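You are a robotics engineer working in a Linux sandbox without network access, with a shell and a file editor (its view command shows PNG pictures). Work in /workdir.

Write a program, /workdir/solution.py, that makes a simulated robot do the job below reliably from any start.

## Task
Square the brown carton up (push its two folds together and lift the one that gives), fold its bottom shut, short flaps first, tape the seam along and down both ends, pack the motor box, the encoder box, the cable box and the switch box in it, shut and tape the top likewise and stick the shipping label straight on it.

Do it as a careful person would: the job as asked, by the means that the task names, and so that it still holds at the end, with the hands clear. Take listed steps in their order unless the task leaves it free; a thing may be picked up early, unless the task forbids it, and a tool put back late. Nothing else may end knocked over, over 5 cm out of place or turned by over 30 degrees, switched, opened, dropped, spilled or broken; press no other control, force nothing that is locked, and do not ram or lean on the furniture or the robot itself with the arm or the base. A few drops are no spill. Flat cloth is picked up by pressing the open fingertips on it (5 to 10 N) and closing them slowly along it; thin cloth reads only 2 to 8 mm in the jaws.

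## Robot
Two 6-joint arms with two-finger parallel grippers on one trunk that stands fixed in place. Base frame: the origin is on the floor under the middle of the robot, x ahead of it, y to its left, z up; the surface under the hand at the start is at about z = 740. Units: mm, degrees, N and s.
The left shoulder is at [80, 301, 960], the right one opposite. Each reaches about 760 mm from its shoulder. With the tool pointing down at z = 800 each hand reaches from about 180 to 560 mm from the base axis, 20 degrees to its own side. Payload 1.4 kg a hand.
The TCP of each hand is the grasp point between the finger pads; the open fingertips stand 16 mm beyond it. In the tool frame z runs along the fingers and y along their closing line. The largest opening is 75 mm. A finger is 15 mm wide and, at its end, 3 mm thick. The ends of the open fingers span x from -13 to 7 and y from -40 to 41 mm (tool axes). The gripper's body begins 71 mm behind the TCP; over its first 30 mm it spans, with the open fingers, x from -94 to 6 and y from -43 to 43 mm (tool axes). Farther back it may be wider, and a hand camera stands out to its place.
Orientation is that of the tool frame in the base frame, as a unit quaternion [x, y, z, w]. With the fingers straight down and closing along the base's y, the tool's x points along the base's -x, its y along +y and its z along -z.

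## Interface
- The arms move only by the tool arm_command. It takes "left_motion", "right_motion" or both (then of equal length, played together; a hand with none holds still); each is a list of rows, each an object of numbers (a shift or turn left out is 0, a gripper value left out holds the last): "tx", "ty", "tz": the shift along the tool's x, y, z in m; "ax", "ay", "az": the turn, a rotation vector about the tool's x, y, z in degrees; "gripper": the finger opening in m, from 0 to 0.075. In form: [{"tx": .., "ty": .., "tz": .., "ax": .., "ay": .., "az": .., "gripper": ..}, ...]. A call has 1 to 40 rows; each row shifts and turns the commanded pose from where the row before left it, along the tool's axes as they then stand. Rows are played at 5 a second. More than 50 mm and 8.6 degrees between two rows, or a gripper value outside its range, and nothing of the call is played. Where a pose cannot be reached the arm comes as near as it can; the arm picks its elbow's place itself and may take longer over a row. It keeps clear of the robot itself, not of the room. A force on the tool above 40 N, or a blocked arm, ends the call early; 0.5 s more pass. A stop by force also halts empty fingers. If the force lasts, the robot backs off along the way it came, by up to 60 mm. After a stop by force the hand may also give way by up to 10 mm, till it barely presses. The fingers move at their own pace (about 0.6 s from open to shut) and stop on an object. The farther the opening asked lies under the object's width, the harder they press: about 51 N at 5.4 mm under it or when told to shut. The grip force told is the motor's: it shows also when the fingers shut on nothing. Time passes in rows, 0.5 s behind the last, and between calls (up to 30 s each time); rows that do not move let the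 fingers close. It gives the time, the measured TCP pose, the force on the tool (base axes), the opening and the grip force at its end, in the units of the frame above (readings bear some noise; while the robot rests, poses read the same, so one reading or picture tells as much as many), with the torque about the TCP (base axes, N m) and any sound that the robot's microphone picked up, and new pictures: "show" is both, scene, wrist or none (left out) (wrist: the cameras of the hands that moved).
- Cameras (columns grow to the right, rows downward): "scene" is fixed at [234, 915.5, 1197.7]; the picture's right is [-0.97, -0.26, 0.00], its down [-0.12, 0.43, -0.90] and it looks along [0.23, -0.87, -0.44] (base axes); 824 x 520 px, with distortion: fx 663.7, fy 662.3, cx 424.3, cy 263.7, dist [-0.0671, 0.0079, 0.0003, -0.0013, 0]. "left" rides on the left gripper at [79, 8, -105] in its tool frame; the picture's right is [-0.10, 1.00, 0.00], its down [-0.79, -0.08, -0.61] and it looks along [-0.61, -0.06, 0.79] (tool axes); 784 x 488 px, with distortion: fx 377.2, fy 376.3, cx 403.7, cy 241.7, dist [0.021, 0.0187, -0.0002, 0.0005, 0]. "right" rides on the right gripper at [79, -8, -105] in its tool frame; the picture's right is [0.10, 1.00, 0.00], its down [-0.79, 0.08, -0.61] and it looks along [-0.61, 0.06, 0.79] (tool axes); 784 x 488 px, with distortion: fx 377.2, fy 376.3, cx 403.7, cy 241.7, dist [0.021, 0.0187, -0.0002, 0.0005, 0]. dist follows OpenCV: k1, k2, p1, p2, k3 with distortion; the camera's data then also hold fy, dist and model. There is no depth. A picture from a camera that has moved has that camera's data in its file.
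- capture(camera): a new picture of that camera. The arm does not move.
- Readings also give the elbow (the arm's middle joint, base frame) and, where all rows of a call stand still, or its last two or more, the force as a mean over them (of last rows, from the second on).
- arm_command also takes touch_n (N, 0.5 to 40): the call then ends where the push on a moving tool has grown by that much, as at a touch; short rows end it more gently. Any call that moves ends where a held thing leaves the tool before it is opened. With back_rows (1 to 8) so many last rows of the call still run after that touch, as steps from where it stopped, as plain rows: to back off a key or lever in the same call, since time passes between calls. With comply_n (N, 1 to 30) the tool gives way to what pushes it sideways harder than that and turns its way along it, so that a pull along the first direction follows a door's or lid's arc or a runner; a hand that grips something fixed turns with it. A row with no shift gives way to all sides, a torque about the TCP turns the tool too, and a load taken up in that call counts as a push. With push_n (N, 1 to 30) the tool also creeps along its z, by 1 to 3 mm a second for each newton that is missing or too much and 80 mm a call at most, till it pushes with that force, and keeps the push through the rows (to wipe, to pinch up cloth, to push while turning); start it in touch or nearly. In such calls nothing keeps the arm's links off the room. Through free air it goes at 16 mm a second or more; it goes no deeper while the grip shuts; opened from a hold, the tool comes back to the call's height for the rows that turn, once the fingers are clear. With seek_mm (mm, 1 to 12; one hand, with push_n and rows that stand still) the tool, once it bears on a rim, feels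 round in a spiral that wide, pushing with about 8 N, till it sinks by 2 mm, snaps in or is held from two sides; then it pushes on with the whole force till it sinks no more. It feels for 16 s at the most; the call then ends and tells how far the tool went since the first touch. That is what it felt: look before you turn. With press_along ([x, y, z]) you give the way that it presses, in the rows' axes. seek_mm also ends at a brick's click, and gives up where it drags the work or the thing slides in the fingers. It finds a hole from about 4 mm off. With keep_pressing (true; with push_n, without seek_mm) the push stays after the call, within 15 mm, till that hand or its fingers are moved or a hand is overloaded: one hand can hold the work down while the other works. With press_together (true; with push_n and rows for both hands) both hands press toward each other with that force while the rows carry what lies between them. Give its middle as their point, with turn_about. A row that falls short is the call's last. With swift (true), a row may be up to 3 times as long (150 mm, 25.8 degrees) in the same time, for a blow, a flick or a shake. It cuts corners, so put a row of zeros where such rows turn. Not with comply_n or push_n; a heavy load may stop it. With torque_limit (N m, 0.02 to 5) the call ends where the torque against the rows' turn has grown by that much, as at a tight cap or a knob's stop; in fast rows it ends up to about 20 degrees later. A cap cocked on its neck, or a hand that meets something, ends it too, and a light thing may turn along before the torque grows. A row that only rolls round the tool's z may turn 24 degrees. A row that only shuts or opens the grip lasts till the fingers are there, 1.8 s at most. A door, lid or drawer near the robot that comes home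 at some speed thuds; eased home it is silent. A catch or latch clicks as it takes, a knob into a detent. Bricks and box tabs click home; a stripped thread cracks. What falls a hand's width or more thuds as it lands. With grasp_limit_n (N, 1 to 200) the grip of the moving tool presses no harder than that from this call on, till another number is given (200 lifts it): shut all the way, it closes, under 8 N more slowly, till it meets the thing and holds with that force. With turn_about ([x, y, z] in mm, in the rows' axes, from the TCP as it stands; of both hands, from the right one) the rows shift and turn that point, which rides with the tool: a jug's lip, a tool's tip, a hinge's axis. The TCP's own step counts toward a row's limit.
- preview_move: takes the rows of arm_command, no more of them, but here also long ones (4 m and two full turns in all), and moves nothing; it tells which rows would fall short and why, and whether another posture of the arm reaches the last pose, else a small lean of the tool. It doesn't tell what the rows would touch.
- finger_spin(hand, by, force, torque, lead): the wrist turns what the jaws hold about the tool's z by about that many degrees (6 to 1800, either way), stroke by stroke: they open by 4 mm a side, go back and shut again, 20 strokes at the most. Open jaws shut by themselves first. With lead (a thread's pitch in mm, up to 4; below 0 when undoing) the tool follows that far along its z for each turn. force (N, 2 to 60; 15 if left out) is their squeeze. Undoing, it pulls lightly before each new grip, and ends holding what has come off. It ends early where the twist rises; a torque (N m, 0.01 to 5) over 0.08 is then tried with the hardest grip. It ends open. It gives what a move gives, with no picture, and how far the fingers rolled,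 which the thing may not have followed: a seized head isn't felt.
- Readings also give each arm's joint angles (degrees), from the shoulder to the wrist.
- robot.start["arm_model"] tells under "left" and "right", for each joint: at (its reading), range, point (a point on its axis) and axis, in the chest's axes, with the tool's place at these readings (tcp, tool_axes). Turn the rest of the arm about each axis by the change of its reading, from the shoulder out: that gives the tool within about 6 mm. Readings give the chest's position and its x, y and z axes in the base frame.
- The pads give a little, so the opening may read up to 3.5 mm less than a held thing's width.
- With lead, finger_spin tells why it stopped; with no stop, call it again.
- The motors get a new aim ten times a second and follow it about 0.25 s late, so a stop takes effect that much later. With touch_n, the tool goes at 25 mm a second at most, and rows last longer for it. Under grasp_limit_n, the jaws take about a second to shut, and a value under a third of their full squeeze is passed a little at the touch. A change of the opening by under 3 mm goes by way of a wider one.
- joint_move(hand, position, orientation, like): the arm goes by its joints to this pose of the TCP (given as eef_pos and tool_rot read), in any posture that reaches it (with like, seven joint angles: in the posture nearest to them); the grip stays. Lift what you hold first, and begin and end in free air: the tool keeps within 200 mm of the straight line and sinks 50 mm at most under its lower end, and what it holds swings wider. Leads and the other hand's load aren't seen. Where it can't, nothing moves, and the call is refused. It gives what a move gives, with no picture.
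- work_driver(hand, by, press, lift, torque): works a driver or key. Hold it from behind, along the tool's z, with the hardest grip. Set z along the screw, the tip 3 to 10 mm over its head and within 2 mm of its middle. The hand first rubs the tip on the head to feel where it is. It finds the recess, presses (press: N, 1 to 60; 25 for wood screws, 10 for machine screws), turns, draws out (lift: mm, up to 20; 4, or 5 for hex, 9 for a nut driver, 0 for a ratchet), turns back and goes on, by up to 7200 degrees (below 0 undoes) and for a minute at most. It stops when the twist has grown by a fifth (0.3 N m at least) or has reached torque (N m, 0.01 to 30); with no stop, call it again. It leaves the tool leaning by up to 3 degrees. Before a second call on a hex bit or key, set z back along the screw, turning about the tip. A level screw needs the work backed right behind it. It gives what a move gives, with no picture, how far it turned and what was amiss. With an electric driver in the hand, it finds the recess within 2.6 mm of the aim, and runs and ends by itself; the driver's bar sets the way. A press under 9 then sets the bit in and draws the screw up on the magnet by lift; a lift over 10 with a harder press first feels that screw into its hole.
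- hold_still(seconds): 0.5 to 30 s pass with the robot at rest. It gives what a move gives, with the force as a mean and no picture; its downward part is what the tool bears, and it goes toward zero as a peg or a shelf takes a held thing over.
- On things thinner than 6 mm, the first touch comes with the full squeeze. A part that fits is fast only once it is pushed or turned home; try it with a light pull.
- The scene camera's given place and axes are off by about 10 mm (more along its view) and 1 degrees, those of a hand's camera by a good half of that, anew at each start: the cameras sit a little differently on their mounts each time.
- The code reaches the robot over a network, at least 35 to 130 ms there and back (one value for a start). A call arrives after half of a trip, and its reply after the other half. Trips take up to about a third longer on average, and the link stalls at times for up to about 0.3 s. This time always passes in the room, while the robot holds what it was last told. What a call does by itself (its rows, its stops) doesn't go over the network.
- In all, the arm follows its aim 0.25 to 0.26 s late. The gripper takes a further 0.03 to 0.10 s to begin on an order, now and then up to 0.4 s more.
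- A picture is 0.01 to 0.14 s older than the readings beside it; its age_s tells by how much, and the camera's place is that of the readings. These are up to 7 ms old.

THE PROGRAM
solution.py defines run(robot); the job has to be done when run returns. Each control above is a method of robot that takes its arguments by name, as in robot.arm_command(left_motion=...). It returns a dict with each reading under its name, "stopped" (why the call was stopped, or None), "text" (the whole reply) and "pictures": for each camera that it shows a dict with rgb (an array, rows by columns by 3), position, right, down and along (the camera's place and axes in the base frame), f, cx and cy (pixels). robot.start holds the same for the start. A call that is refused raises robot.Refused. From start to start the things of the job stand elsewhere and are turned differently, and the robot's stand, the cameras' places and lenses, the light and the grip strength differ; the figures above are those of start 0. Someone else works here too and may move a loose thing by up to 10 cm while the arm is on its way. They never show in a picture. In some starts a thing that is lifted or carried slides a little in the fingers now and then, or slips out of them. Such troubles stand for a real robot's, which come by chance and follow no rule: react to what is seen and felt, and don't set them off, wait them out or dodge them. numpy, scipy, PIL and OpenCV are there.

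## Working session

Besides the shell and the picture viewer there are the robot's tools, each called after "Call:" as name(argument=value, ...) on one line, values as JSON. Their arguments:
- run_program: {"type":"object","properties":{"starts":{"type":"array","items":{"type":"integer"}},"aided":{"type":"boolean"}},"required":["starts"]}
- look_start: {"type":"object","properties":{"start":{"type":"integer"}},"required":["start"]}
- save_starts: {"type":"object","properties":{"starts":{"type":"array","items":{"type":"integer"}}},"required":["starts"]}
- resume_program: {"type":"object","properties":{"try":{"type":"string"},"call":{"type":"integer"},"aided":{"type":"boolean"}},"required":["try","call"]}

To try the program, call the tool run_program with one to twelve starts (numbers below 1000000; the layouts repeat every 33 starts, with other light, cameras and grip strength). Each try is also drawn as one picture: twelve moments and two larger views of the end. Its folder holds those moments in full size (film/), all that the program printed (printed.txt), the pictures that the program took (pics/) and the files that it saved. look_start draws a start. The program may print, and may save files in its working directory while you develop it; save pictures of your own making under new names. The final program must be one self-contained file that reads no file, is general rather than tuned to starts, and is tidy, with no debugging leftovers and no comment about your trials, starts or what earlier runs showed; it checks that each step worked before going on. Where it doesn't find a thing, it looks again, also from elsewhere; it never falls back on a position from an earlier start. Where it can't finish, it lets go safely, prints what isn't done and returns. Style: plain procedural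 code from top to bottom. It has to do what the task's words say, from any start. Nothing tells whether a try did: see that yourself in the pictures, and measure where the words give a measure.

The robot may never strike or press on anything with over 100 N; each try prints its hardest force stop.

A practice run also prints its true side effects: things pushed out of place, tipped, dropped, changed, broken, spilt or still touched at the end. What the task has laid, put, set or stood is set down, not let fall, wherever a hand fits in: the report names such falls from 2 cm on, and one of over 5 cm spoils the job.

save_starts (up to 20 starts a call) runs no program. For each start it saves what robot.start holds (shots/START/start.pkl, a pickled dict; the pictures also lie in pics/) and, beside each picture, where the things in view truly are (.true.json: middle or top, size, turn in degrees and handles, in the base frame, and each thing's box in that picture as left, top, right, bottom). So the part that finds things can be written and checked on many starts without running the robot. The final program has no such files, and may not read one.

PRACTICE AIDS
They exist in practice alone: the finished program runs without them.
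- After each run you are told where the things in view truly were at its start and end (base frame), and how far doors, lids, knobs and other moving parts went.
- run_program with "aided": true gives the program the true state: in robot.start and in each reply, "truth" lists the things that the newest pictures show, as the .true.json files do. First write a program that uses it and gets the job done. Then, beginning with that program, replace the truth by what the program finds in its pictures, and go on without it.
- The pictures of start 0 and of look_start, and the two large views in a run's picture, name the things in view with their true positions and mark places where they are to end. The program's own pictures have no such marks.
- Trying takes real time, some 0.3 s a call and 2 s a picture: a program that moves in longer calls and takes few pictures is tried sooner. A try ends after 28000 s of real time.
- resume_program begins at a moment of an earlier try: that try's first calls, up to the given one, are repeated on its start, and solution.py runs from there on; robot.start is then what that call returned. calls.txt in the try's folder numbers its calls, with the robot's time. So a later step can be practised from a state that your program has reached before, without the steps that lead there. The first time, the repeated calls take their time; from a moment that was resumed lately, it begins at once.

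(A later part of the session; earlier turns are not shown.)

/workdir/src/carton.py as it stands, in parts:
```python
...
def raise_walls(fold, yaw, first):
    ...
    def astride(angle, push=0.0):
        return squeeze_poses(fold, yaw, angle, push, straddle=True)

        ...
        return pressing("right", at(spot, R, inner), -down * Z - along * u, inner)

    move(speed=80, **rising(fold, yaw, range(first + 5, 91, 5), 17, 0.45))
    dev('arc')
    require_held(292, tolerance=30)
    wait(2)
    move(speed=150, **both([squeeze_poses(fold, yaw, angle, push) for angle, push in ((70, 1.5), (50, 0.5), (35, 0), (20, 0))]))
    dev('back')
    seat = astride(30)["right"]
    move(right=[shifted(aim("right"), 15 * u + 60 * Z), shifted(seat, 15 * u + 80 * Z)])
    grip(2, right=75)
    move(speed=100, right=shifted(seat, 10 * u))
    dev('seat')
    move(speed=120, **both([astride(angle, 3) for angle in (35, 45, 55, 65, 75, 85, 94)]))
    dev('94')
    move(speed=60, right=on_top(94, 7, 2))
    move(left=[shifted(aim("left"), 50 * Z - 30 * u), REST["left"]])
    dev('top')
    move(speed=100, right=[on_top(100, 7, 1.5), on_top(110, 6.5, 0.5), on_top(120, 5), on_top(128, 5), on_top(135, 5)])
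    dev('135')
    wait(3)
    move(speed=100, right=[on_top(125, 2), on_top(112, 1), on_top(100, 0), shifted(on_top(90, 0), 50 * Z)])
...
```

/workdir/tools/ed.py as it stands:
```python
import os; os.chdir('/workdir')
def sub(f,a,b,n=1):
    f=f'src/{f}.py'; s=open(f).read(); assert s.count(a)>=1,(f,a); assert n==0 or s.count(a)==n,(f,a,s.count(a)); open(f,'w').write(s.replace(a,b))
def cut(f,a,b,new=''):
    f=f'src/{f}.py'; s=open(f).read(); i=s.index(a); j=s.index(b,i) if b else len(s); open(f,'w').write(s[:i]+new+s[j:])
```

```bash
cd /workdir && cat > /tmp/e.py <<'EOF'
exec(open('/workdir/tools/ed.py').read())
sub('carton','seat = astride(30)["right"]','seat = astride(22)["right"]')
sub('carton','for angle in (35, 45, 55, 65, 75, 85, 94)]))','for angle in (27, 35, 45, 55, 65, 75, 85, 94)]))')
EOF
python3 /tmp/e.py; cat src/boxes.py; grep -h 'LOW MARGIN' runs/103_start45/log.txt | tail -3
```

```text
# ---------------------------------------------------------------- boxes
# A grasp is the tilt of the fingers and how far the box's middle lies beyond the TCP.
# The boxes go into two stacks at the right end, which leaves the left short flap room to be bent far in.

PACKING_GRASPS = [(28, -10), (20, 14)]
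OTHER_GRASPS = [(tilt, 0) for tilt in (0, 15, 28, -14, -7, -26)] + [(tilt, 16) for tilt in (28, 38, 46)]
STACK_ALONG, STACK_ACROSS = 46, {"motor box": -34, "encoder box": 35, "cable box": -34, "switch box": 35}
FLOOR, HIGHEST_STACK = TABLE + 6, 88
HANDY, ASIDE = vec(400, 330, TABLE), vec(530, 430, TABLE)


def box_pose(name, middle, azimuth, grasp, lift=0.0):
    tilt, beyond = grasp
    return middle - beyond * heading(azimuth) + (max(23, state["size"][name][2] - 14) + lift) * Z, leaning(azimuth, tilt)


def box_balls(name, middle, yaw):
    length, width, height = state["size"][name]
    return np.array([middle + a * (length / 2 - 14) * heading(yaw) + b * (width / 2 - 14) * heading(yaw + 90) + height / 2 * Z
                     for a in (-1, 0, 1) for b in (-1, 1)])


def box_gap(name, middle, yaw):
    """How far a box at this place would be from the other things."""
    return room_gaps(box_balls(name, middle, yaw)[None], 17, (name, "table")).min()


def in_the_way(name, middle, yaw, spare=0):
    return gaps_to(state["needed"], box_balls(name, middle, yaw)[None], 17).min() < spare


def tried_before(name, middle, how):
    return any(tried == (name, how) and np.linalg.norm(place - middle) < 10 for tried, place in state["tried"])


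def can_grasp(name, middle, azimuth, grasp):
    poses = [box_pose(name, middle, azimuth, grasp, lift) for lift in (0, 50)]
    return not tried_before(name, middle, grasp) and fits("left", poses, state["size"][name][1] + 16, (name,))


def best_grasp(name, middle, yaw, grasps):
    """The first of the grasps that fits, with the way along the box in which the fingers lean; or None."""
    for grasp in grasps:
        ways = [azimuth for azimuth in (yaw, yaw + 180) if can_grasp(name, middle, azimuth, grasp)]
        if ways:
            return max(ways, key=lambda azimuth: margin("left", *box_pose(name, middle, azimuth, grasp))), grasp
    return None


def come_over(name, width, pose_at):
    """Look at a box and bring the hand over it; returns its place and how far it is turned, or None if it has been moved."""
    middle, yaw = state["room"][name][:2]
    for looked_twice in (False, True):
        find_box(name, middle)
        now, turned = state["room"][name][0], wrap(state["room"][name][1] - yaw, 180)
        if np.linalg.norm(now - middle) > 12 or abs(turned) > 10:
            return None
        swing(left=pose_at(now, turned), grips={"left": width})
        covered = coverage([snapshot("left")], box_shape(state["size"][name]), (*now[:2], yaw + turned), BOX_COLOUR[name])
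        dev_note('hover', covered)
        if looked_twice or covered > 0.7:
            return now, turned


def pick_box(name, azimuth, grasp):
    """Take a box up; False if it has been moved, so that the grasp has to be chosen anew."""
    width = state["size"][name][1]
    state["tried"].append(((name, grasp), state["room"][name][0]))
    seen = come_over(name, min(75, width + 24), lambda middle, turned: box_pose(name, middle, azimuth + turned, grasp, 50))
    if seen is None:
        return False
    middle, azimuth = seen[0], azimuth + seen[1]
    move(speed=90, left=box_pose(name, middle, azimuth, grasp))
    require(abs(measured("left")[0][2] - aim("left")[0][2]) < 13, f"the fingers came down on the {name}")
    grip(left=width - 8)
    dev('grasped')
    require(abs(opening("left") - width + 0.8) < 4, f"the fingers missed the {name}")
    p, R = aim("left")
    state["carried"]["left"] = [(*R.T @ (ball - p), 18) for ball in box_balls(name, middle, azimuth)]
    state["box"] = name, middle, azimuth, grasp
    del state["room"][name]
    move(speed=120, left=box_pose(name, middle, azimuth, grasp, 50))
    return True


def holds_box():
    return state["box"] is not None and opening("left") > state["size"][state["box"][0]][1] - 5


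def let_go_of_box(name):
    require(holds_box(), f"the {name} slipped out of the fingers")
    state["carried"]["left"], state["box"] = [], None
    grip(left=state["size"][name][1] + 11)


def set_box_down(name, middle, azimuth, grasp):
    swing(left=box_pose(name, middle, azimuth, grasp, 50))
    move(speed=90, left=box_pose(name, middle, azimuth, grasp, -2))
    let_go_of_box(name)
    note_box(name, middle, azimuth)
    move(speed=120, left=box_pose(name, middle, azimuth, grasp, 50))


def drag_poses(name, middle, goal, roll, lift=0.0):
    """The fingertips on a box on its way to a goal; they bear on its rear half, as far as they reach, lest it tip."""
    rear = np.clip(698 - np.linalg.norm((middle - SHOULDER["left"])[:2]), -10, 11)
    return [fingertips_on("left", place - rear * unit(goal - middle) + (state["size"][name][2] + lift) * Z, roll)
            for place in np.linspace(middle, goal, 9)]


def drag_box(name, goal, roll):
    state["tried"].append(((name, roll), state["room"][name][0]))
    seen = come_over(name, 0, lambda middle, _: drag_poses(name, middle, goal, roll, 35)[0])
    if seen is None:
        return
    way = drag_poses(name, seen[0], goal, roll)
    move(speed=60, left=[shifted(way[0], -6 * Z), pressing("left", way[0], -7 * Z)])
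    move(speed=80, left=[pressing("left", pose, 3.5 * unit(goal - seen[0]) - 7 * Z) for pose in way])
    dev('dragged')
    move(speed=120, left=[way[-1], shifted(way[-1], 35 * Z)])
    note_box(name, goal, state["room"][name][1])
    find_box(name, goal)


def parking_place(name, grasp, near):
    """A free place out of the way where a box can be set down with this grasp and later be taken up for packing."""
    spots = [vec(x, y, TABLE) for x in range(225, 620, 25) for y in range(200, 560, 25)]
    spots = [spot for spot in spots if is_table(spot) and np.linalg.norm(spot - state["room"][name][0]) > 40]
    for spot in sorted(spots, key=lambda spot: np.linalg.norm(spot - near)):
        for way in (0, -30, 30, -60, 60, -90, 90):
            if (box_gap(name, spot, way) > 26 and not in_the_way(name, spot, way, 6) and can_grasp(name, spot, way, grasp)
                    and best_grasp(name, spot, way, PACKING_GRASPS)):
                return spot, way
    return None


def dragging_goal(name):
    """Where a box can be dragged to in a straight line, nearer to the left hand, and with which roll of the hand; or None."""
    middle, yaw = state["room"][name][:2]
    goals = [middle + length * heading(way) for way in range(0, 360, 15) for length in range(40, 241, 25)]
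    goals = [goal for goal in goals if np.linalg.norm(goal - HANDY) < np.linalg.norm(middle - HANDY) - 25]
    least = min(box_gap(name, middle, yaw) - 1, 10)
    for goal in sorted(goals, key=lambda goal: np.linalg.norm(goal - HANDY) + 0.5 * np.linalg.norm(goal - middle)):
        if box_gap(name, goal, yaw) > 20 and is_table(goal) and all(box_gap(name, place, yaw) > least for place in np.linspace(middle, goal, 9)):
            for roll in (0, 60, -60, 90, -90, 108, -108):
                if (not tried_before(name, middle, roll) and margin("left", *drag_poses(name, middle, goal, roll, 35)[0]) > 8
                        and fits("left", drag_poses(name, middle, goal, roll), 0, (name,), 5)):
                    return goal, roll
    return None


def shift_box(name, near):
    """Carry a box to a parking place, or else drag it on; False if neither is possible."""
    for grasp in OTHER_GRASPS:
        taking = best_grasp(name, *state["room"][name][:2], [grasp])
        parking = taking and parking_place(name, grasp, near)
        if parking:
            if pick_box(name, *taking):
                set_box_down(name, *parking, grasp)
            return True
    dragging = dragging_goal(name)
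    if dragging:
        drag_box(name, *dragging)
    return bool(dragging)


def move_a_box(names):
    """Bring one of these boxes to a handy place, or else put another one aside that may be in their way."""
    def distance(name):
        return np.linalg.norm(state["room"][name][0] - HANDY)

    others = [name for name in BOX_SIZE if name in state["room"] and name not in names]
    for name in sorted(names, key=distance) + sorted(others, key=lambda name: np.linalg.norm(state["room"][name][0] - state["room"][names[0]][0])):
        if shift_box(name, HANDY if name in names else ASIDE):
            return
    raise Failed(f"the {names[0]} is out of reach")


def feel_down(pose_at, height):
    """Lower the held box in steps till it stops following; returns the height above the carton's floor at which it rests."""
    lags = []
    for height in range(height, -25, -7):
        move(speed=60, left=pose_at(height))
        lags.append(measured("left")[0][2] - aim("left")[0][2])
        if lags[-1] > min(lags) + 9 or lags[-1] > 16:
            break
    move(left=pose_at(height + lags[-1] - 2))
    return height + lags[-1]


def lower_into_carton(name, grasp):
    """Lower the held box onto its stack, or else the other one; the hand passes the flaps' edges in the middle of the opening."""
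    (middle, yaw), (u, v) = state["carton"], axes_of(state["carton"][1])

    def in_opening(height, tilt, aside=0.0):
        return middle + (4.5 + 1.68 * tilt) * u + aside * v + (height - TABLE) * Z, leaning(yaw, tilt)

    def slot(height):
        return box_pose(name, middle + STACK_ALONG * u + across * v, yaw, grasp, FLOOR + height - TABLE - 2)

    way_in = [shifted(in_opening(985, grasp[0] + 6), -16 * u), in_opening(910, grasp[0])]
    swing(left=way_in[0])
    for across in STACK_ACROSS[name] * vec(1, -1):
        height = sum(state["size"][other][2] for other in state["packed"] if STACK_ACROSS[other] == across)
        lower_way = [way_in[1], in_opening(865, grasp[0], 0.6 * across), slot(85 if state["jumbled"] else height + 30)]
        move(speed=110, left=lower_way)
        if not state["jumbled"]:
            move(speed=60, left=slot(height))
        if state["jumbled"] or measured("left")[0][2] > aim("left")[0][2] + 15:
            state["jumbled"], height = True, feel_down(slot, 85)
        dev('in')
        if height + state["size"][name][2] < HIGHEST_STACK or across != STACK_ACROSS[name]:
            break
        state["jumbled"] = True
    let_go_of_box(name)
    state["packed"].append(name)
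    move(speed=140, left=lower_way[::-1] + way_in[:1])


def lies_in_carton(name):
    """Look into the open carton for a box."""
    (middle, yaw), (u, v) = state["carton"], axes_of(state["carton"][1])
    for azimuth in (-60, 0):
        views = look_from(left=view_pose("left", middle + 30 * Z, 380, azimuth, 78))
        spots = [vec(*spot, TABLE) - middle for spot in spots_of(views, BOX_COLOUR[name], 35, 900)]
        if any(abs(spot @ u) < LONG / 2 - 10 and abs(spot @ v) < WIDE / 2 - 10 for spot in spots):
            return True
    return False


def find_lost_boxes():
    """Look for boxes that have slipped out of the fingers; one that fell into the carton stays there."""
    for name in BOX_SIZE:
        if name not in state["room"] and name not in state["packed"]:
            if state["stage"] == "open at the top" and lies_in_carton(name):
                state["packed"].append(name)
                state["jumbled"] = True
            else:
                find_box(name, state["lost_at"])
   LOW MARGIN left 0.1 [401.1 184.5 867.7] [  6.   55.   82.3  82.8 -52.4 -81.8]
   LOW MARGIN left -3.5 [ 384.8  204.7 1041. ] [ -9.1  18.1  69.5  86.3 -29.4  77.8]
   LOW MARGIN left 0.1 [ 355.7  211.8 1061. ] [-10.2   7.4  78.2  82.8 -26.3  75.3]
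```

```bash
cd /workdir && for s in 50 52; do echo == $s; grep -B14 -A3 'TROUBLE' runs/102_start$s/log.txt | grep -v 'snap\|FIT\|get_clear\|settle' | sed 's/ F\[[^]]*\]//g' | cut -c1-210 | head -36; done
```

```text
== 50
   TRUE c[478.0, 21.0, 792.0] yaw-91.0 tilt90 bato=1 frto=0 leto=1 lewa=88 ribo=90 rito=1
STEP 9 packing the motor box | call 226 t=468.5 rt=816 cpu=36
#229 t=471.5 pack R[ 286.1 -333.5 1039.2] e[-3.9 -3.5 -0.8] w74.9 
#230 t=474.4 look_from L[223.6 253.5 927.8] e[-1.2 -1.4 -2.3] w74.5 
   BOX motor box [288.6 219. ] 184 true ([288.0, 220.0, 760.0], 5.0, 0)
#232 t=477.0 come_over L[286.6 219.3 813. ] e[-2.   0.3 -3. ] w74.5 
   NOTE hover 0.96
#234 t=478.6 pick_box L[286.4 217.  764.1] e[-2.2 -2.  -1.9] w74.5 
#235 t=480.1 pick_box L[286.2 217.4 763.3] e[-2.4 -1.5 -2.7] w54.6 
#236 t=481.3 pick_box L[286.  217.8 809.7] e[-2.5 -1.2 -6.3] w44.9 
#237 t=482.5 set_box_down L[287.9 217.3 810.9] e[-112.1 -282.7   -5.1] w46.8 stopped in row 1 (left hand): the held thing left the tool; the commanded pose is now the measured one
   TROUBLE Failed('a move was stopped: stopped in row 1 (left hand): the held thing left the tool; the commanded pose is now the measured one') ['pack:2036', 'move_a_box:1741', 'shift_box:1726', 'set_box_down:1
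   TRUE c[478.0, 21.0, 792.0] yaw-91.0 tilt90 babo=90 bato=1 frbo=90 lebo=90 leto=1 lewa=88
--
   CARTON open at the top [392.8  17.2] -91.6 err u 1.4 v 4.9 yaw 0.4
   TRUE c[475.0, 19.0, 792.0] yaw-92.0 tilt90 bato=0 frto=0 leto=1 lewa=88 rito=-0
#306 t=592.5 pack R[ 289.8 -334.1 1041.2] e[-0.2 -4.1  1.2] w74.9 
#307 t=595.9 look_from L[432.5 397.2 929.8] e[-0.7 -1.3 -0.3] w74.9 
   BOX cable box [495.7 428.4] 180 true ([500.0, 426.0, 754.0], 0.0, 0)
#309 t=598.0 come_over L[505.3 427.4 817. ] e[-0.4 -0.9  4. ] w74.9 
   NOTE hover 0.81
#311 t=599.5 pick_box L[505.3 427.8 766.2] e[-0.3 -0.6  3.2] w74.9 
#312 t=600.6 pick_box L[505.6 427.8 765.7] e[-0.1 -0.6  2.7] w43.7 
   TROUBLE Failed('the fingers missed the cable box') ['pack:2037', 'pick_box:1644', 'require:27']
   TRUE c[475.0, 19.0, 792.0] yaw-92.0 tilt90 bato=0 lebo=90 leto=1 lewa=88 rito=-0
== 52
   CARTON open at the top [377.3  20.2] -89.3 err u -1.7 v 2.2 yaw -0.3
   TRUE c[462.0, 23.0, 792.0] yaw-89.0 tilt90 bato=0 frto=-0 lebo=90 leto=0 lewa=88 ribo=90 rito=1
#247 t=482.5 pack R[ 291.3 -330.  1041.1] e[1.3 0.  1.1] w74.9 
#248 t=485.9 look_from L[450.6 345.7 930.2] e[-1.3 -1.9  0.5] w74.6 
   BOX cable box [520.5 365.7] 16 true ([523.0, 363.0, 754.0], -163.0, 0)
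#250 t=487.7 come_over L[532.5 367.1 815. ] e[ 2.5 -1.4  2. ] w74.6 
   NOTE hover 0.82
#252 t=489.1 pick_box L[530.8 366.7 765.3] e[ 0.8 -1.8  2.3] w74.6 
#253 t=490.1 pick_box L[530.4 366.7 765.1] e[ 0.4 -1.8  2.1] w43.8 
   TROUBLE Failed('the fingers missed the cable box') ['pack:2037', 'pick_box:1644', 'require:27']
   TRUE c[462.0, 23.0, 792.0] yaw-89.0 tilt90 bato=0 frbo=90 frto=-0 lebo=90 leto=0 lewa=88 rito=1
--
#386 t=754.8 look_from R[ 570.2 -323.4  940.2] e[4.9 2.9 7.5] w74.9 
#387 t=756.1 look_from L[ 289.4  332.4 1038.1] e[-0.6  2.4 -1.9] w74.9 R[ 575.8 -325.   941.1] e[10.5  1.3  8.5] w74.9 
#389 t=758.2 look_from R[ 516.9 -401.5 1015.1] e[0.1 2.4 1.6] w74.9 
#391 t=763.3 look_from R[ 541.8 -270.  1018.8] e[ 0.7 -0.1  1.5] w74.9 
   TROUBLE Failed('the label is nowhere to be seen') ['take_label:1824', 'find_label:1066', 'find:831']
   TRUE c[479.0, 24.0, 792.0] yaw-92.0 tilt90 babo=90 bato=90 frbo=90 frto=90 leto=90 lewa=88 rito=90
#401 t=772.8 take_label L[ 290.1  330.5 1039.7] e[ 0.1  0.5 -0.3] w74.9 
#402 t=775.2 look_from R[ 565.6 -327.8  929. ] e[ 0.3 -1.5 -3.6] w74.9 
#404 t=780.5 take_label R[ 557.7 -368.3  874.6] e[ 1.  -1.  -4.5] w33.6 
#405 t=781.8 take_label R[ 567.3 -367.6  833.7] e[-4.  -3.5 12.6] w33.3 
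#406 t=783.2 take_label R[ 567.9 -368.2  835.6] e[-37.6 -11.6  16.5] w33.6 stops so far: 1, the hardest at 40 N ; stopped in row 5 (right hand): the force on the tool passed its limit at 40 N (the readings are 
   TROUBLE Failed('a move was stopped: stopped in row 5 (right hand): the force on the tool passed its limit at 40 N (the readings are from after the stop); the commanded pose is now the measured one') ['take_l
   TRUE c[479.0, 24.0, 792.0] yaw-92.0 tilt90 babo=90 bato=90 frbo=90 frto=90 leto=90 lewa=88 rito=90
--
#415 t=793.8 take_label L[ 289.8  330.9 1040.4] e[-0.2  0.9  0.4] w74.9 stops so far: 1, the hardest at 40 N
#416 t=796.0 look_from R[ 587.  -335.6  922.7] e[-0.8 -1.3 -4. ] w74.9 stops so far: 1, the hardest at 40 N
#418 t=798.4 look_from R[ 554.  -403.7 1009.8] e[ 1.6 -0.2 -3.7] w74.9 stops so far: 1, the hardest at 40 N
#420 t=803.3 look_from R[ 556.1 -251.3  995.9] e[-0.4 -0.9 -3.3] w74.9 stops so far: 1, the hardest at 40 N
   TROUBLE Failed('the label is nowhere to be seen') ['take_label:1824', 'find_label:1066', 'find:831']
   TRUE c[479.0, 24.0, 792.0] yaw-92.0 tilt90 babo=90 bato=90 frbo=90 frto=90 leto=90 lewa=88 rito=90
--
#430 t=812.7 take_label L[ 290.3  329.8 1040.6] e[ 0.3 -0.2  0.6] w74.9 stops so far: 1, the hardest at 40 N
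#431 t=815.2 look_from R[ 588.5 -334.2  925. ] e[ 0.7  0.1 -1.7] w74.9 stops so far: 1, the hardest at 40 N
#433 t=817.6 look_from R[ 552.3 -403.1 1006.5] e[-0.1  0.4 -7. ] w74.9 stops so far: 1, the hardest at 40 N
```

```bash
cd /workdir && grep -h 'pick_box\|BOX cable' runs/102_start{35,50,52,58,62}/log.txt | grep -A3 'BOX cable' | sed 's/ e\[/ e[/' | cut -c1-150 | grep -v '^--' | tail -44; ls runs/102_start52/*trouble* runs/102_start50/*trouble* | grep png
```

```text
#312 t=600.6 pick_box L[505.6 427.8 765.7] e[-0.1 -0.6  2.7] F[0.1 0.  0.4] w43.7 
   TROUBLE Failed('the fingers missed the cable box') ['pack:2037', 'pick_box:1644', 'require:27']
   BOX cable box [582.9 396. ] 1 true ([589.0, 393.0, 754.0], 0.0, 0)
   BOX cable box [583.9 393.3] 180 true ([589.0, 393.0, 754.0], 0.0, 0)
#331 t=622.0 pick_box L[595.4 393.8 766.5] e[1.5 0.6 3.5] F[ 0.4 -0.2  0.7] w74.9 
#332 t=623.6 pick_box L[595.2 392.7 766.4] e[ 1.3 -0.5  3.4] F[1.6 0.6 1.6] w49.5 
#333 t=624.8 pick_box L[591.7 393.  806.3] e[-2.2 -0.2 -6.7] F[-0.6 -0.2 -1.5] w49.5 
   BOX cable box [523.4 364.9] 196 true ([523.0, 363.0, 754.0], -163.0, 0)
#66 t=86.6 pick_box L[465.1 253.  766.7] e[0.2 1.7 3.7] F[ 1.2 -0.4 -0.3] w74.9 
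#67 t=88.1 pick_box L[464.9 253.  766.1] e[0.1 1.8 3.1] F[-1.7  0.3  1. ] w48.0 
#68 t=89.2 pick_box L[460.7 253.3 809.5] e[-4.1  2.1 -3.5] F[ 3.9 -0.9 -1.9] w48.0 
   BOX cable box [520.5 365.7] 16 true ([523.0, 363.0, 754.0], -163.0, 0)
#252 t=489.1 pick_box L[530.8 366.7 765.3] e[ 0.8 -1.8  2.3] F[-1.9 -0.6  1.5] w74.6 
#253 t=490.1 pick_box L[530.4 366.7 765.1] e[ 0.4 -1.8  2.1] F[0.1 0.2 0.9] w43.8 
   TROUBLE Failed('the fingers missed the cable box') ['pack:2037', 'pick_box:1644', 'require:27']
   BOX cable box [468.6 328.5] 199 true ([471.0, 325.0, 754.0], -161.0, 0)
   BOX cable box [469.6 327.2] 199 true ([471.0, 325.0, 754.0], -161.0, 0)
#272 t=510.6 pick_box L[479.7 330.2 765. ] e[ 0.7 -0.2  2. ] F[-0.1  0.2  1.6] w74.6 
#273 t=512.1 pick_box L[479.4 328.8 763.9] e[ 0.4 -1.6  0.9] F[1.  0.5 0.8] w47.7 
#274 t=513.2 pick_box L[474.  329.6 805.8] e[-5.  -0.9 -7.2] F[-0.3  0.3 -1.4] w48.0 
   BOX cable box [630.1 367.8] 202 true ([634.0, 367.0, 754.0], 22.0, 0)
#62 t=82.7 pick_box L[369.3 312.5 765. ] e[ 3.6 -2.   2. ] F[-0.5 -0.5  0.8] w69.0 
#63 t=84.4 pick_box L[368.8 312.5 764. ] e[ 3.1 -2.   1. ] F[ 1.1 -0.1  1. ] w44.0 
#64 t=85.6 pick_box L[365.2 312.6 812. ] e[-0.5 -1.8 -1. ] F[ 0.   0.5 -1.9] w44.0 
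   BOX cable box [628.8 366.5] 202 true ([634.0, 367.0, 754.0], 22.0, 0)
#248 t=493.4 pick_box L[641.3 370.  769.7] e[ 3.2 -0.2  6.7] F[-5.9  0.   1.3] w75.0 
#249 t=494.9 pick_box L[641.3 370.3 770.4] e[3.2 0.1 7.4] F[1.7 0.5 2.1] w49.5 
#250 t=496.3 pick_box L[637.8 369.9 808. ] e[-0.3 -0.3 -5. ] F[ 9.   0.9 -0.7] w49.5 
   BOX cable box [451.8 169.2] -56 true ([454.0, 167.0, 754.0], -56.0, 0)
#58 t=77.8 pick_box L[338.2 246.9 769.3] e[-1.4 -2.8  3.3] F[0.7 1.1 1. ] w74.9 
#59 t=79.2 pick_box L[338.7 246.9 769.2] e[-0.9 -2.9  3.2] F[ 1.8 -0.9  0.5] w54.7 
#60 t=80.4 pick_box L[333.8 249.1 813.6] e[-5.8 -0.6 -2.4] F[-0.1  1.2 -2.2] w54.7 
   BOX cable box [451.2 170. ] 123 true ([454.0, 167.0, 754.0], -56.0, 0)
#69 t=95.2 pick_box L[449.7 168.3 768.7] e[-1.6 -1.7  5.7] F[0.5 0.  1.1] w74.6 
#70 t=96.6 pick_box L[449.5 168.4 768.1] e[-1.8 -1.6  5.1] F[-1.4  0.2  0.4] w49.2 
#71 t=97.8 pick_box L[445.8 170.  810.6] e[-5.5 -0.  -2.4] F[ 0.4  0.3 -1.8] w49.2 
   BOX cable box [450. 450.] 0 true ([451.0, 446.0, 754.0], 0.0, 0)
#213 t=432.5 pick_box L[324.8 305.5 767.4] e[-1.4 -2.5  1.4] F[ 0.1 -0.1  1.7] w74.9 
#214 t=433.4 pick_box L[324.6 305.5 767.5] e[-1.6 -2.6  1.5] F[-1.4  0.5  1.9] w55.0 
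#215 t=434.6 pick_box L[319.5 306.2 812. ] e[-6.8 -1.9 -4. ] F[ 0.6  0.6 -3.1] w55.0 
   BOX cable box [449.2 448.6] 179 true ([451.0, 446.0, 754.0], 0.0, 0)
#252 t=510.4 pick_box L[434.8 448.3 765.7] e[-0.4 -0.5  2.7] F[-1.3 -0.6  1.5] w74.9 
#253 t=511.9 pick_box L[434.4 448.8 764.8] e[-0.8  0.   1.8] F[-1.3 -0.6 -0.3] w49.0 
#254 t=513.1 pick_box L[430.1 446.3 809.3] e[-5.1 -2.5 -3.7] F[ 0.   0.7 -0.8] w49.0 
runs/102_start50/s069_trouble_scene.png
runs/102_start50/s091_trouble_scene.png
runs/102_start52/s075_trouble_scene.png
runs/102_start52/s106_trouble_scene.png
runs/102_start52/s108_trouble_scene.png
runs/102_start52/s112_trouble_scene.png
runs/102_start52/s116_trouble_scene.png
```

```bash
cd /workdir && tools/build.sh exp/q1.py && wc -l solution.py src/*.py && cat exp/q1.py && cat tools/build.sh && ls runs | tail -5 && df -h . | tail -1
```

```text
  2230 solution.py
   241 src/boxes.py
   295 src/carton.py
   134 src/dev.py
   271 src/find.py
   204 src/job.py
    81 src/label.py
   451 src/motion.py
   170 src/tape.py
   382 src/vision.py
  4459 total
SHOW = ('trouble', 'far80', 'tape_wall', 'label_free')
#!/bin/bash
# build.sh [extra files]  -> dev build ; build.sh final -> production build
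cd /workdir; S="src/motion.py src/vision.py src/find.py src/carton.py src/tape.py src/boxes.py src/label.py src/job.py"
if [ "$1" = final ]; then cat $S | grep -vE '^\s*dev(_[a-z]+)?\(' > solution.py; else cat $S src/dev.py "$@" > solution.py; fi; python3 -m py_compile solution.py
103_start45
103_start49
103_start50
103_start57
103_start60
/dev/vda        252G  6.6G   75G   9% /
```

Call:
run_program(starts=[38,40,41,42,44,46,47,48,51,53,54,55], aided=true)

```text
start 38: the program ran to its end; ended at 838 s after 393 calls; force stops 0; side effects: none; picture: runs/104_start38/film.png
truly, at the start (base frame, mm): brown carton middle [403.0, -39.0, 742.0], turned -89.0 degrees; motor box middle [368.0, 275.0, 760.0], turned -101.0 degrees; brown carton inside top [359.0, -40.0, 828.0], turned -89.0 degrees; encoder box middle [567.0, 377.0, 757.0], turned -148.0 degrees; cable box middle [331.0, 159.0, 754.0], turned 175.0 degrees; switch box middle [465.0, 256.0, 755.0], turned 105.0 degrees; shipping label middle [674.0, -455.0, 815.0], turned -65.0 degrees; brown carton front bottom flap middle [310.0, -41.0, 742.0], turned to 0.0 degrees (shut 90.0, open 0.0); brown carton left bottom flap middle [313.0, -6.0, 749.0], turned to 0.0 degrees (shut 90.0, open 0.0); brown carton back bottom flap middle [313.0, -211.0, 752.0], turned to 0.0 degrees (shut 90.0, open 0.0); brown carton left wall middle [403.0, -4.0, 749.0], turned to 2.0 degrees (shut 90.0, open 0.0); brown carton back wall middle [407.0, -209.0, 752.0], turned to 178.0 degrees (shut 90.0, open 0.0); brown carton front top flap middle [497.0, -37.0, 742.0], turned to 0.0 degrees (shut 90.0, open 0.0); brown carton left top flap middle [493.0, -2.0, 749.0], turned to 0.0 degrees (shut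 90.0, open 0.0); tennis ball middle [409.0, 405.0, 777.0], turned -94.0 degrees; brown carton back top flap middle [501.0, -207.0, 752.0], turned to 0.0 degrees (shut 90.0, open 0.0)
truly, at the end (base frame, mm): brown carton middle [491.0, 21.0, 792.0], turned -93.0 degrees; shipping label middle [363.0, 18.0, 845.0], turned -1.0 degrees; tennis ball middle [409.0, 405.0, 777.0], turned -94.0 degrees; white dish middle [409.0, 405.0, 751.0], turned -94.0 degrees; red tape gun middle [423.0, -446.0, 769.0], turned 13.0 degrees; brown carton left top flap middle [410.0, 100.0, 839.0], turned to 90.8 degrees (shut 90.0, open 0.0); brown carton left wall middle [410.0, 143.0, 792.0], turned to 87.7 degrees (shut 90.0, open 0.0); brown carton right wall middle [399.0, -100.0, 792.0], turned to 87.7 degrees (shut 90.0, open 0.0); brown carton right top flap middle [399.0, -57.0, 839.0], turned to 89.9 degrees (shut 90.0, open 0.0); brown carton back top flap middle [361.0, 20.0, 843.0], turned to 90.1 degrees (shut 90.0, open 0.0); brown carton left bottom flap middle [410.0, 100.0, 745.0], turned to 89.7 degrees (shut 90.0, open 0.0); brown carton back wall middle [318.0, 22.0, 792.0], turned to 92.3 degrees (shut 90.0, open 0.0); brown carton front top flap middle [448.0, 23.0, 843.0], turned to 90.1 degrees (shut 90.0, open 0.0); brown carton back bottom flap middle [361.0, 20.0, 742.0], turned to 90.0 degrees (shut 90.0, open 0.0)
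truly, parts that move: brown carton front bottom flap turns from 90 (shut) to 0 (open) degrees: 0 at the start, 0 to 90.4 on the way, 90 at the end; brown carton left bottom flap turns from 90 (shut) to 0 (open) degrees: 0 at the start, 0 to 154.7 on the way, 89.7 at the end; brown carton back bottom flap turns from 90 (shut) to 0 (open) degrees: 0 at the start, 0 to 90.4 on the way, 90 at the end; brown carton left wall turns from 90 (shut) to 0 (open) degrees: 2 at the start, 2 to 135 on the way, 87.7 at the end; brown carton back wall turns from 90 (shut) to 0 (open) degrees: 178 at the start, 45 to 178 on the way, 92.3 at the end; brown carton front top flap turns from 90 (shut) to 0 (open) degrees: 0 at the start, -1.8 to 90.3 on the way, 90.1 at the end; brown carton left top flap turns from 90 (shut) to 0 (open) degrees: 0 at the start, 0 to 152.7 on the way, 90.8 at the end; brown carton back top flap turns from 90 (shut) to 0 (open) degrees: 0 at the start, -1.9 to 90.5 on the way, 90.1 at the end
The carton is packed, taped and labelled.

start 40: the program ran to its end; ended at 774 s after 418 calls; force stops 0; side effects: none; picture: runs/104_start40/film.png
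truly, at the start (base frame, mm): brown carton middle [303.0, 120.0, 742.0], turned -71.0 degrees; motor box middle [347.0, 329.0, 760.0], turned -115.0 degrees; brown carton inside top [261.0, 106.0, 828.0], turned -71.0 degrees; encoder box middle [543.0, 27.0, 757.0], turned 178.0 degrees; cable box middle [538.0, 203.0, 754.0], turned -13.0 degrees; switch box middle [523.0, 314.0, 755.0], turned -103.0 degrees; shipping label middle [580.0, -300.0, 815.0], turned -120.0 degrees; brown carton back bottom flap middle [268.0, -71.0, 752.0], turned to 0.0 degrees (shut 90.0, open 0.0); brown carton back wall middle [357.0, -41.0, 752.0], turned to 178.0 degrees (shut 90.0, open 0.0); brown carton left top flap middle [377.0, 182.0, 749.0], turned to 0.0 degrees (shut 90.0, open 0.0); brown carton front bottom flap middle [214.0, 90.0, 742.0], turned to 0.0 degrees (shut 90.0, open 0.0); brown carton left wall middle [292.0, 154.0, 749.0], turned to 2.0 degrees (shut 90.0, open 0.0); brown carton back top flap middle [446.0, -11.0, 752.0], turned to 0.0 degrees (shut 90.0, open 0.0); brown carton left bottom flap middle [206.0, 125.0, 749.0], turned to 0.0 degrees (shut 90.0, open 0.0); brown carton front top flap middle [392.0, 150.0, 742.0], turned to 0.0 degrees (shut 90.0, open 0.0); tennis ball middle [378.0, 534.0, 777.0], turned -56.0 degrees
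truly, at the end (base frame, mm): brown carton middle [480.0, 59.0, 792.0], turned -35.0 degrees; motor box middle [447.0, -73.0, 767.0], turned 145.0 degrees; cable box middle [456.0, -66.0, 801.0], turned -34.0 degrees; switch box middle [486.0, -11.0, 797.0], turned 145.0 degrees; shipping label middle [580.0, -300.0, 815.0], turned -120.0 degrees; red tape gun middle [338.0, -419.0, 769.0], turned 53.0 degrees; brown carton back top flap middle [385.0, -87.0, 886.0], turned to -0.4 degrees (shut 90.0, open 0.0); tennis ball middle [378.0, 534.0, 777.0], turned -56.0 degrees; brown carton back wall middle [385.0, -87.0, 792.0], turned to 92.2 degrees (shut 90.0, open 0.0); brown carton front top flap middle [481.0, 59.0, 886.0], turned to -1.4 degrees (shut 90.0, open 0.0); brown carton left top flap middle [369.0, 32.0, 839.0], turned to 89.9 degrees (shut 90.0, open 0.0); white dish middle [378.0, 534.0, 751.0], turned -56.0 degrees; brown carton left wall middle [333.0, 56.0, 792.0], turned to 87.8 degrees (shut 90.0, open 0.0); brown carton right top flap middle [501.0, -63.0, 860.0], turned to 61.7 degrees (shut 90.0, open 0.0); label feeder middle [603.0, -313.0, 777.0], turned -120.0 degrees; brown carton right wall middle [532.0, -84.0, 792.0], turned to 87.8 degrees (shut 90.0, open 0.0)
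truly, parts that move: brown carton back bottom flap turns from 90 (shut) to 0 (open) degrees: 0 at the start, 0 to 90.3 on the way, 90 at the end; brown carton back wall turns from 90 (shut) to 0 (open) degrees: 178 at the start, 45 to 178 on the way, 92.2 at the end; brown carton left top flap turns from 90 (shut) to 0 (open) degrees: 0 at the start, 0 to 151.4 on the way, 89.9 at the end; brown carton front bottom flap turns from 90 (shut) to 0 (open) degrees: 0 at the start, 0 to 90.3 on the way, 90 at the end; brown carton left wall turns from 90 (shut) to 0 (open) degrees: 2 at the start, 2 to 135 on the way, 87.8 at the end; brown carton back top flap turns from 90 (shut) to 0 (open) degrees: 0 at the start, -0.4 to 8.2 on the way, -0.4 at the end; brown carton left bottom flap turns from 90 (shut) to 0 (open) degrees: 0 at the start, 0 to 150.9 on the way, 89.8 at the end; brown carton front top flap turns from 90 (shut) to 0 (open) degrees: 0 at the start, -5.9 to 4.6 on the way, -1.4 at the end
Trouble: no tape went on the right end and the right half of the seam and the left half of the seam and the left end.
Trouble: the left hand cannot reach [505. -25. 972.].
Trouble: the left hand cannot reach [505. -24. 972.].
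Trouble: the left hand cannot reach [506. -24. 972.].
Trouble: the left hand cannot reach [505. -24. 972.].
Not done: shutting and taping the top; putting the tape gun back; sliding the carton back; taking the label; laying it on the carton; pressing it down; clearing the hands.

start 41: the program ran to its end; ended at 657 s after 350 calls; force stops 0; side effects: none; picture: runs/104_start41/film.png
truly, at the start (base frame, mm): brown carton middle [430.0, 55.0, 742.0], turned -90.0 degrees; motor box middle [316.0, 315.0, 760.0], turned 42.0 degrees; brown carton inside top [385.0, 55.0, 828.0], turned -90.0 degrees; encoder box middle [464.0, 268.0, 757.0], turned 156.0 degrees; cable box middle [639.0, 77.0, 754.0], turned -105.0 degrees; switch box middle [702.0, 307.0, 755.0], turned 177.0 degrees; shipping label middle [625.0, -385.0, 815.0], turned -90.0 degrees; brown carton back bottom flap middle [336.0, -115.0, 752.0], turned to 0.0 degrees (shut 90.0, open 0.0); brown carton back wall middle [430.0, -115.0, 752.0], turned to 178.0 degrees (shut 90.0, open 0.0); brown carton front bottom flap middle [336.0, 55.0, 742.0], turned to 0.0 degrees (shut 90.0, open 0.0); brown carton left bottom flap middle [340.0, 90.0, 749.0], turned to 0.0 degrees (shut 90.0, open 0.0); brown carton back top flap middle [524.0, -115.0, 752.0], turned to 0.0 degrees (shut 90.0, open 0.0); brown carton left wall middle [430.0, 90.0, 749.0], turned to 2.0 degrees (shut 90.0, open 0.0); tennis ball middle [360.0, 450.0, 777.0], turned -90.0 degrees; brown carton front top flap middle [524.0, 55.0, 742.0], turned to 0.0 degrees (shut 90.0, open 0.0); brown carton left top flap middle [520.0, 90.0, 749.0], turned to 0.0 degrees (shut 90.0, open 0.0)
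truly, at the end (base frame, mm): brown carton middle [364.0, -88.0, 876.0], turned -36.0 degrees; motor box middle [316.0, 315.0, 760.0], turned 42.0 degrees; brown carton inside top [414.0, -17.0, 921.0], turned -36.0 degrees; encoder box middle [451.0, 345.0, 757.0], turned -150.0 degrees; cable box middle [519.0, 271.0, 754.0], turned -89.0 degrees; switch box middle [702.0, 307.0, 755.0], turned 177.0 degrees; shipping label middle [625.0, -385.0, 815.0], turned -90.0 degrees; tennis ball middle [360.0, 450.0, 777.0], turned -90.0 degrees; brown carton front bottom flap middle [389.0, -53.0, 927.0], turned to 90.3 degrees (shut 90.0, open 0.0); brown carton left wall middle [318.0, 52.0, 876.0], turned to 88.1 degrees (shut 90.0, open 0.0); red tape gun middle [414.0, -467.0, 769.0], turned 56.0 degrees; white dish middle [360.0, 450.0, 751.0], turned -90.0 degrees; brown carton left bottom flap middle [352.0, 26.0, 921.0], turned to 92.3 degrees (shut 90.0, open 0.0); brown carton right bottom flap middle [481.0, -64.0, 921.0], turned to 93.3 degrees (shut 90.0, open 0.0); brown carton front top flap middle [364.0, -87.0, 783.0], turned to 1.8 degrees (shut 90.0, open 0.0); brown carton right wall middle [516.0, -90.0, 876.0], turned to 88.1 degrees (shut 90.0, open 0.0)
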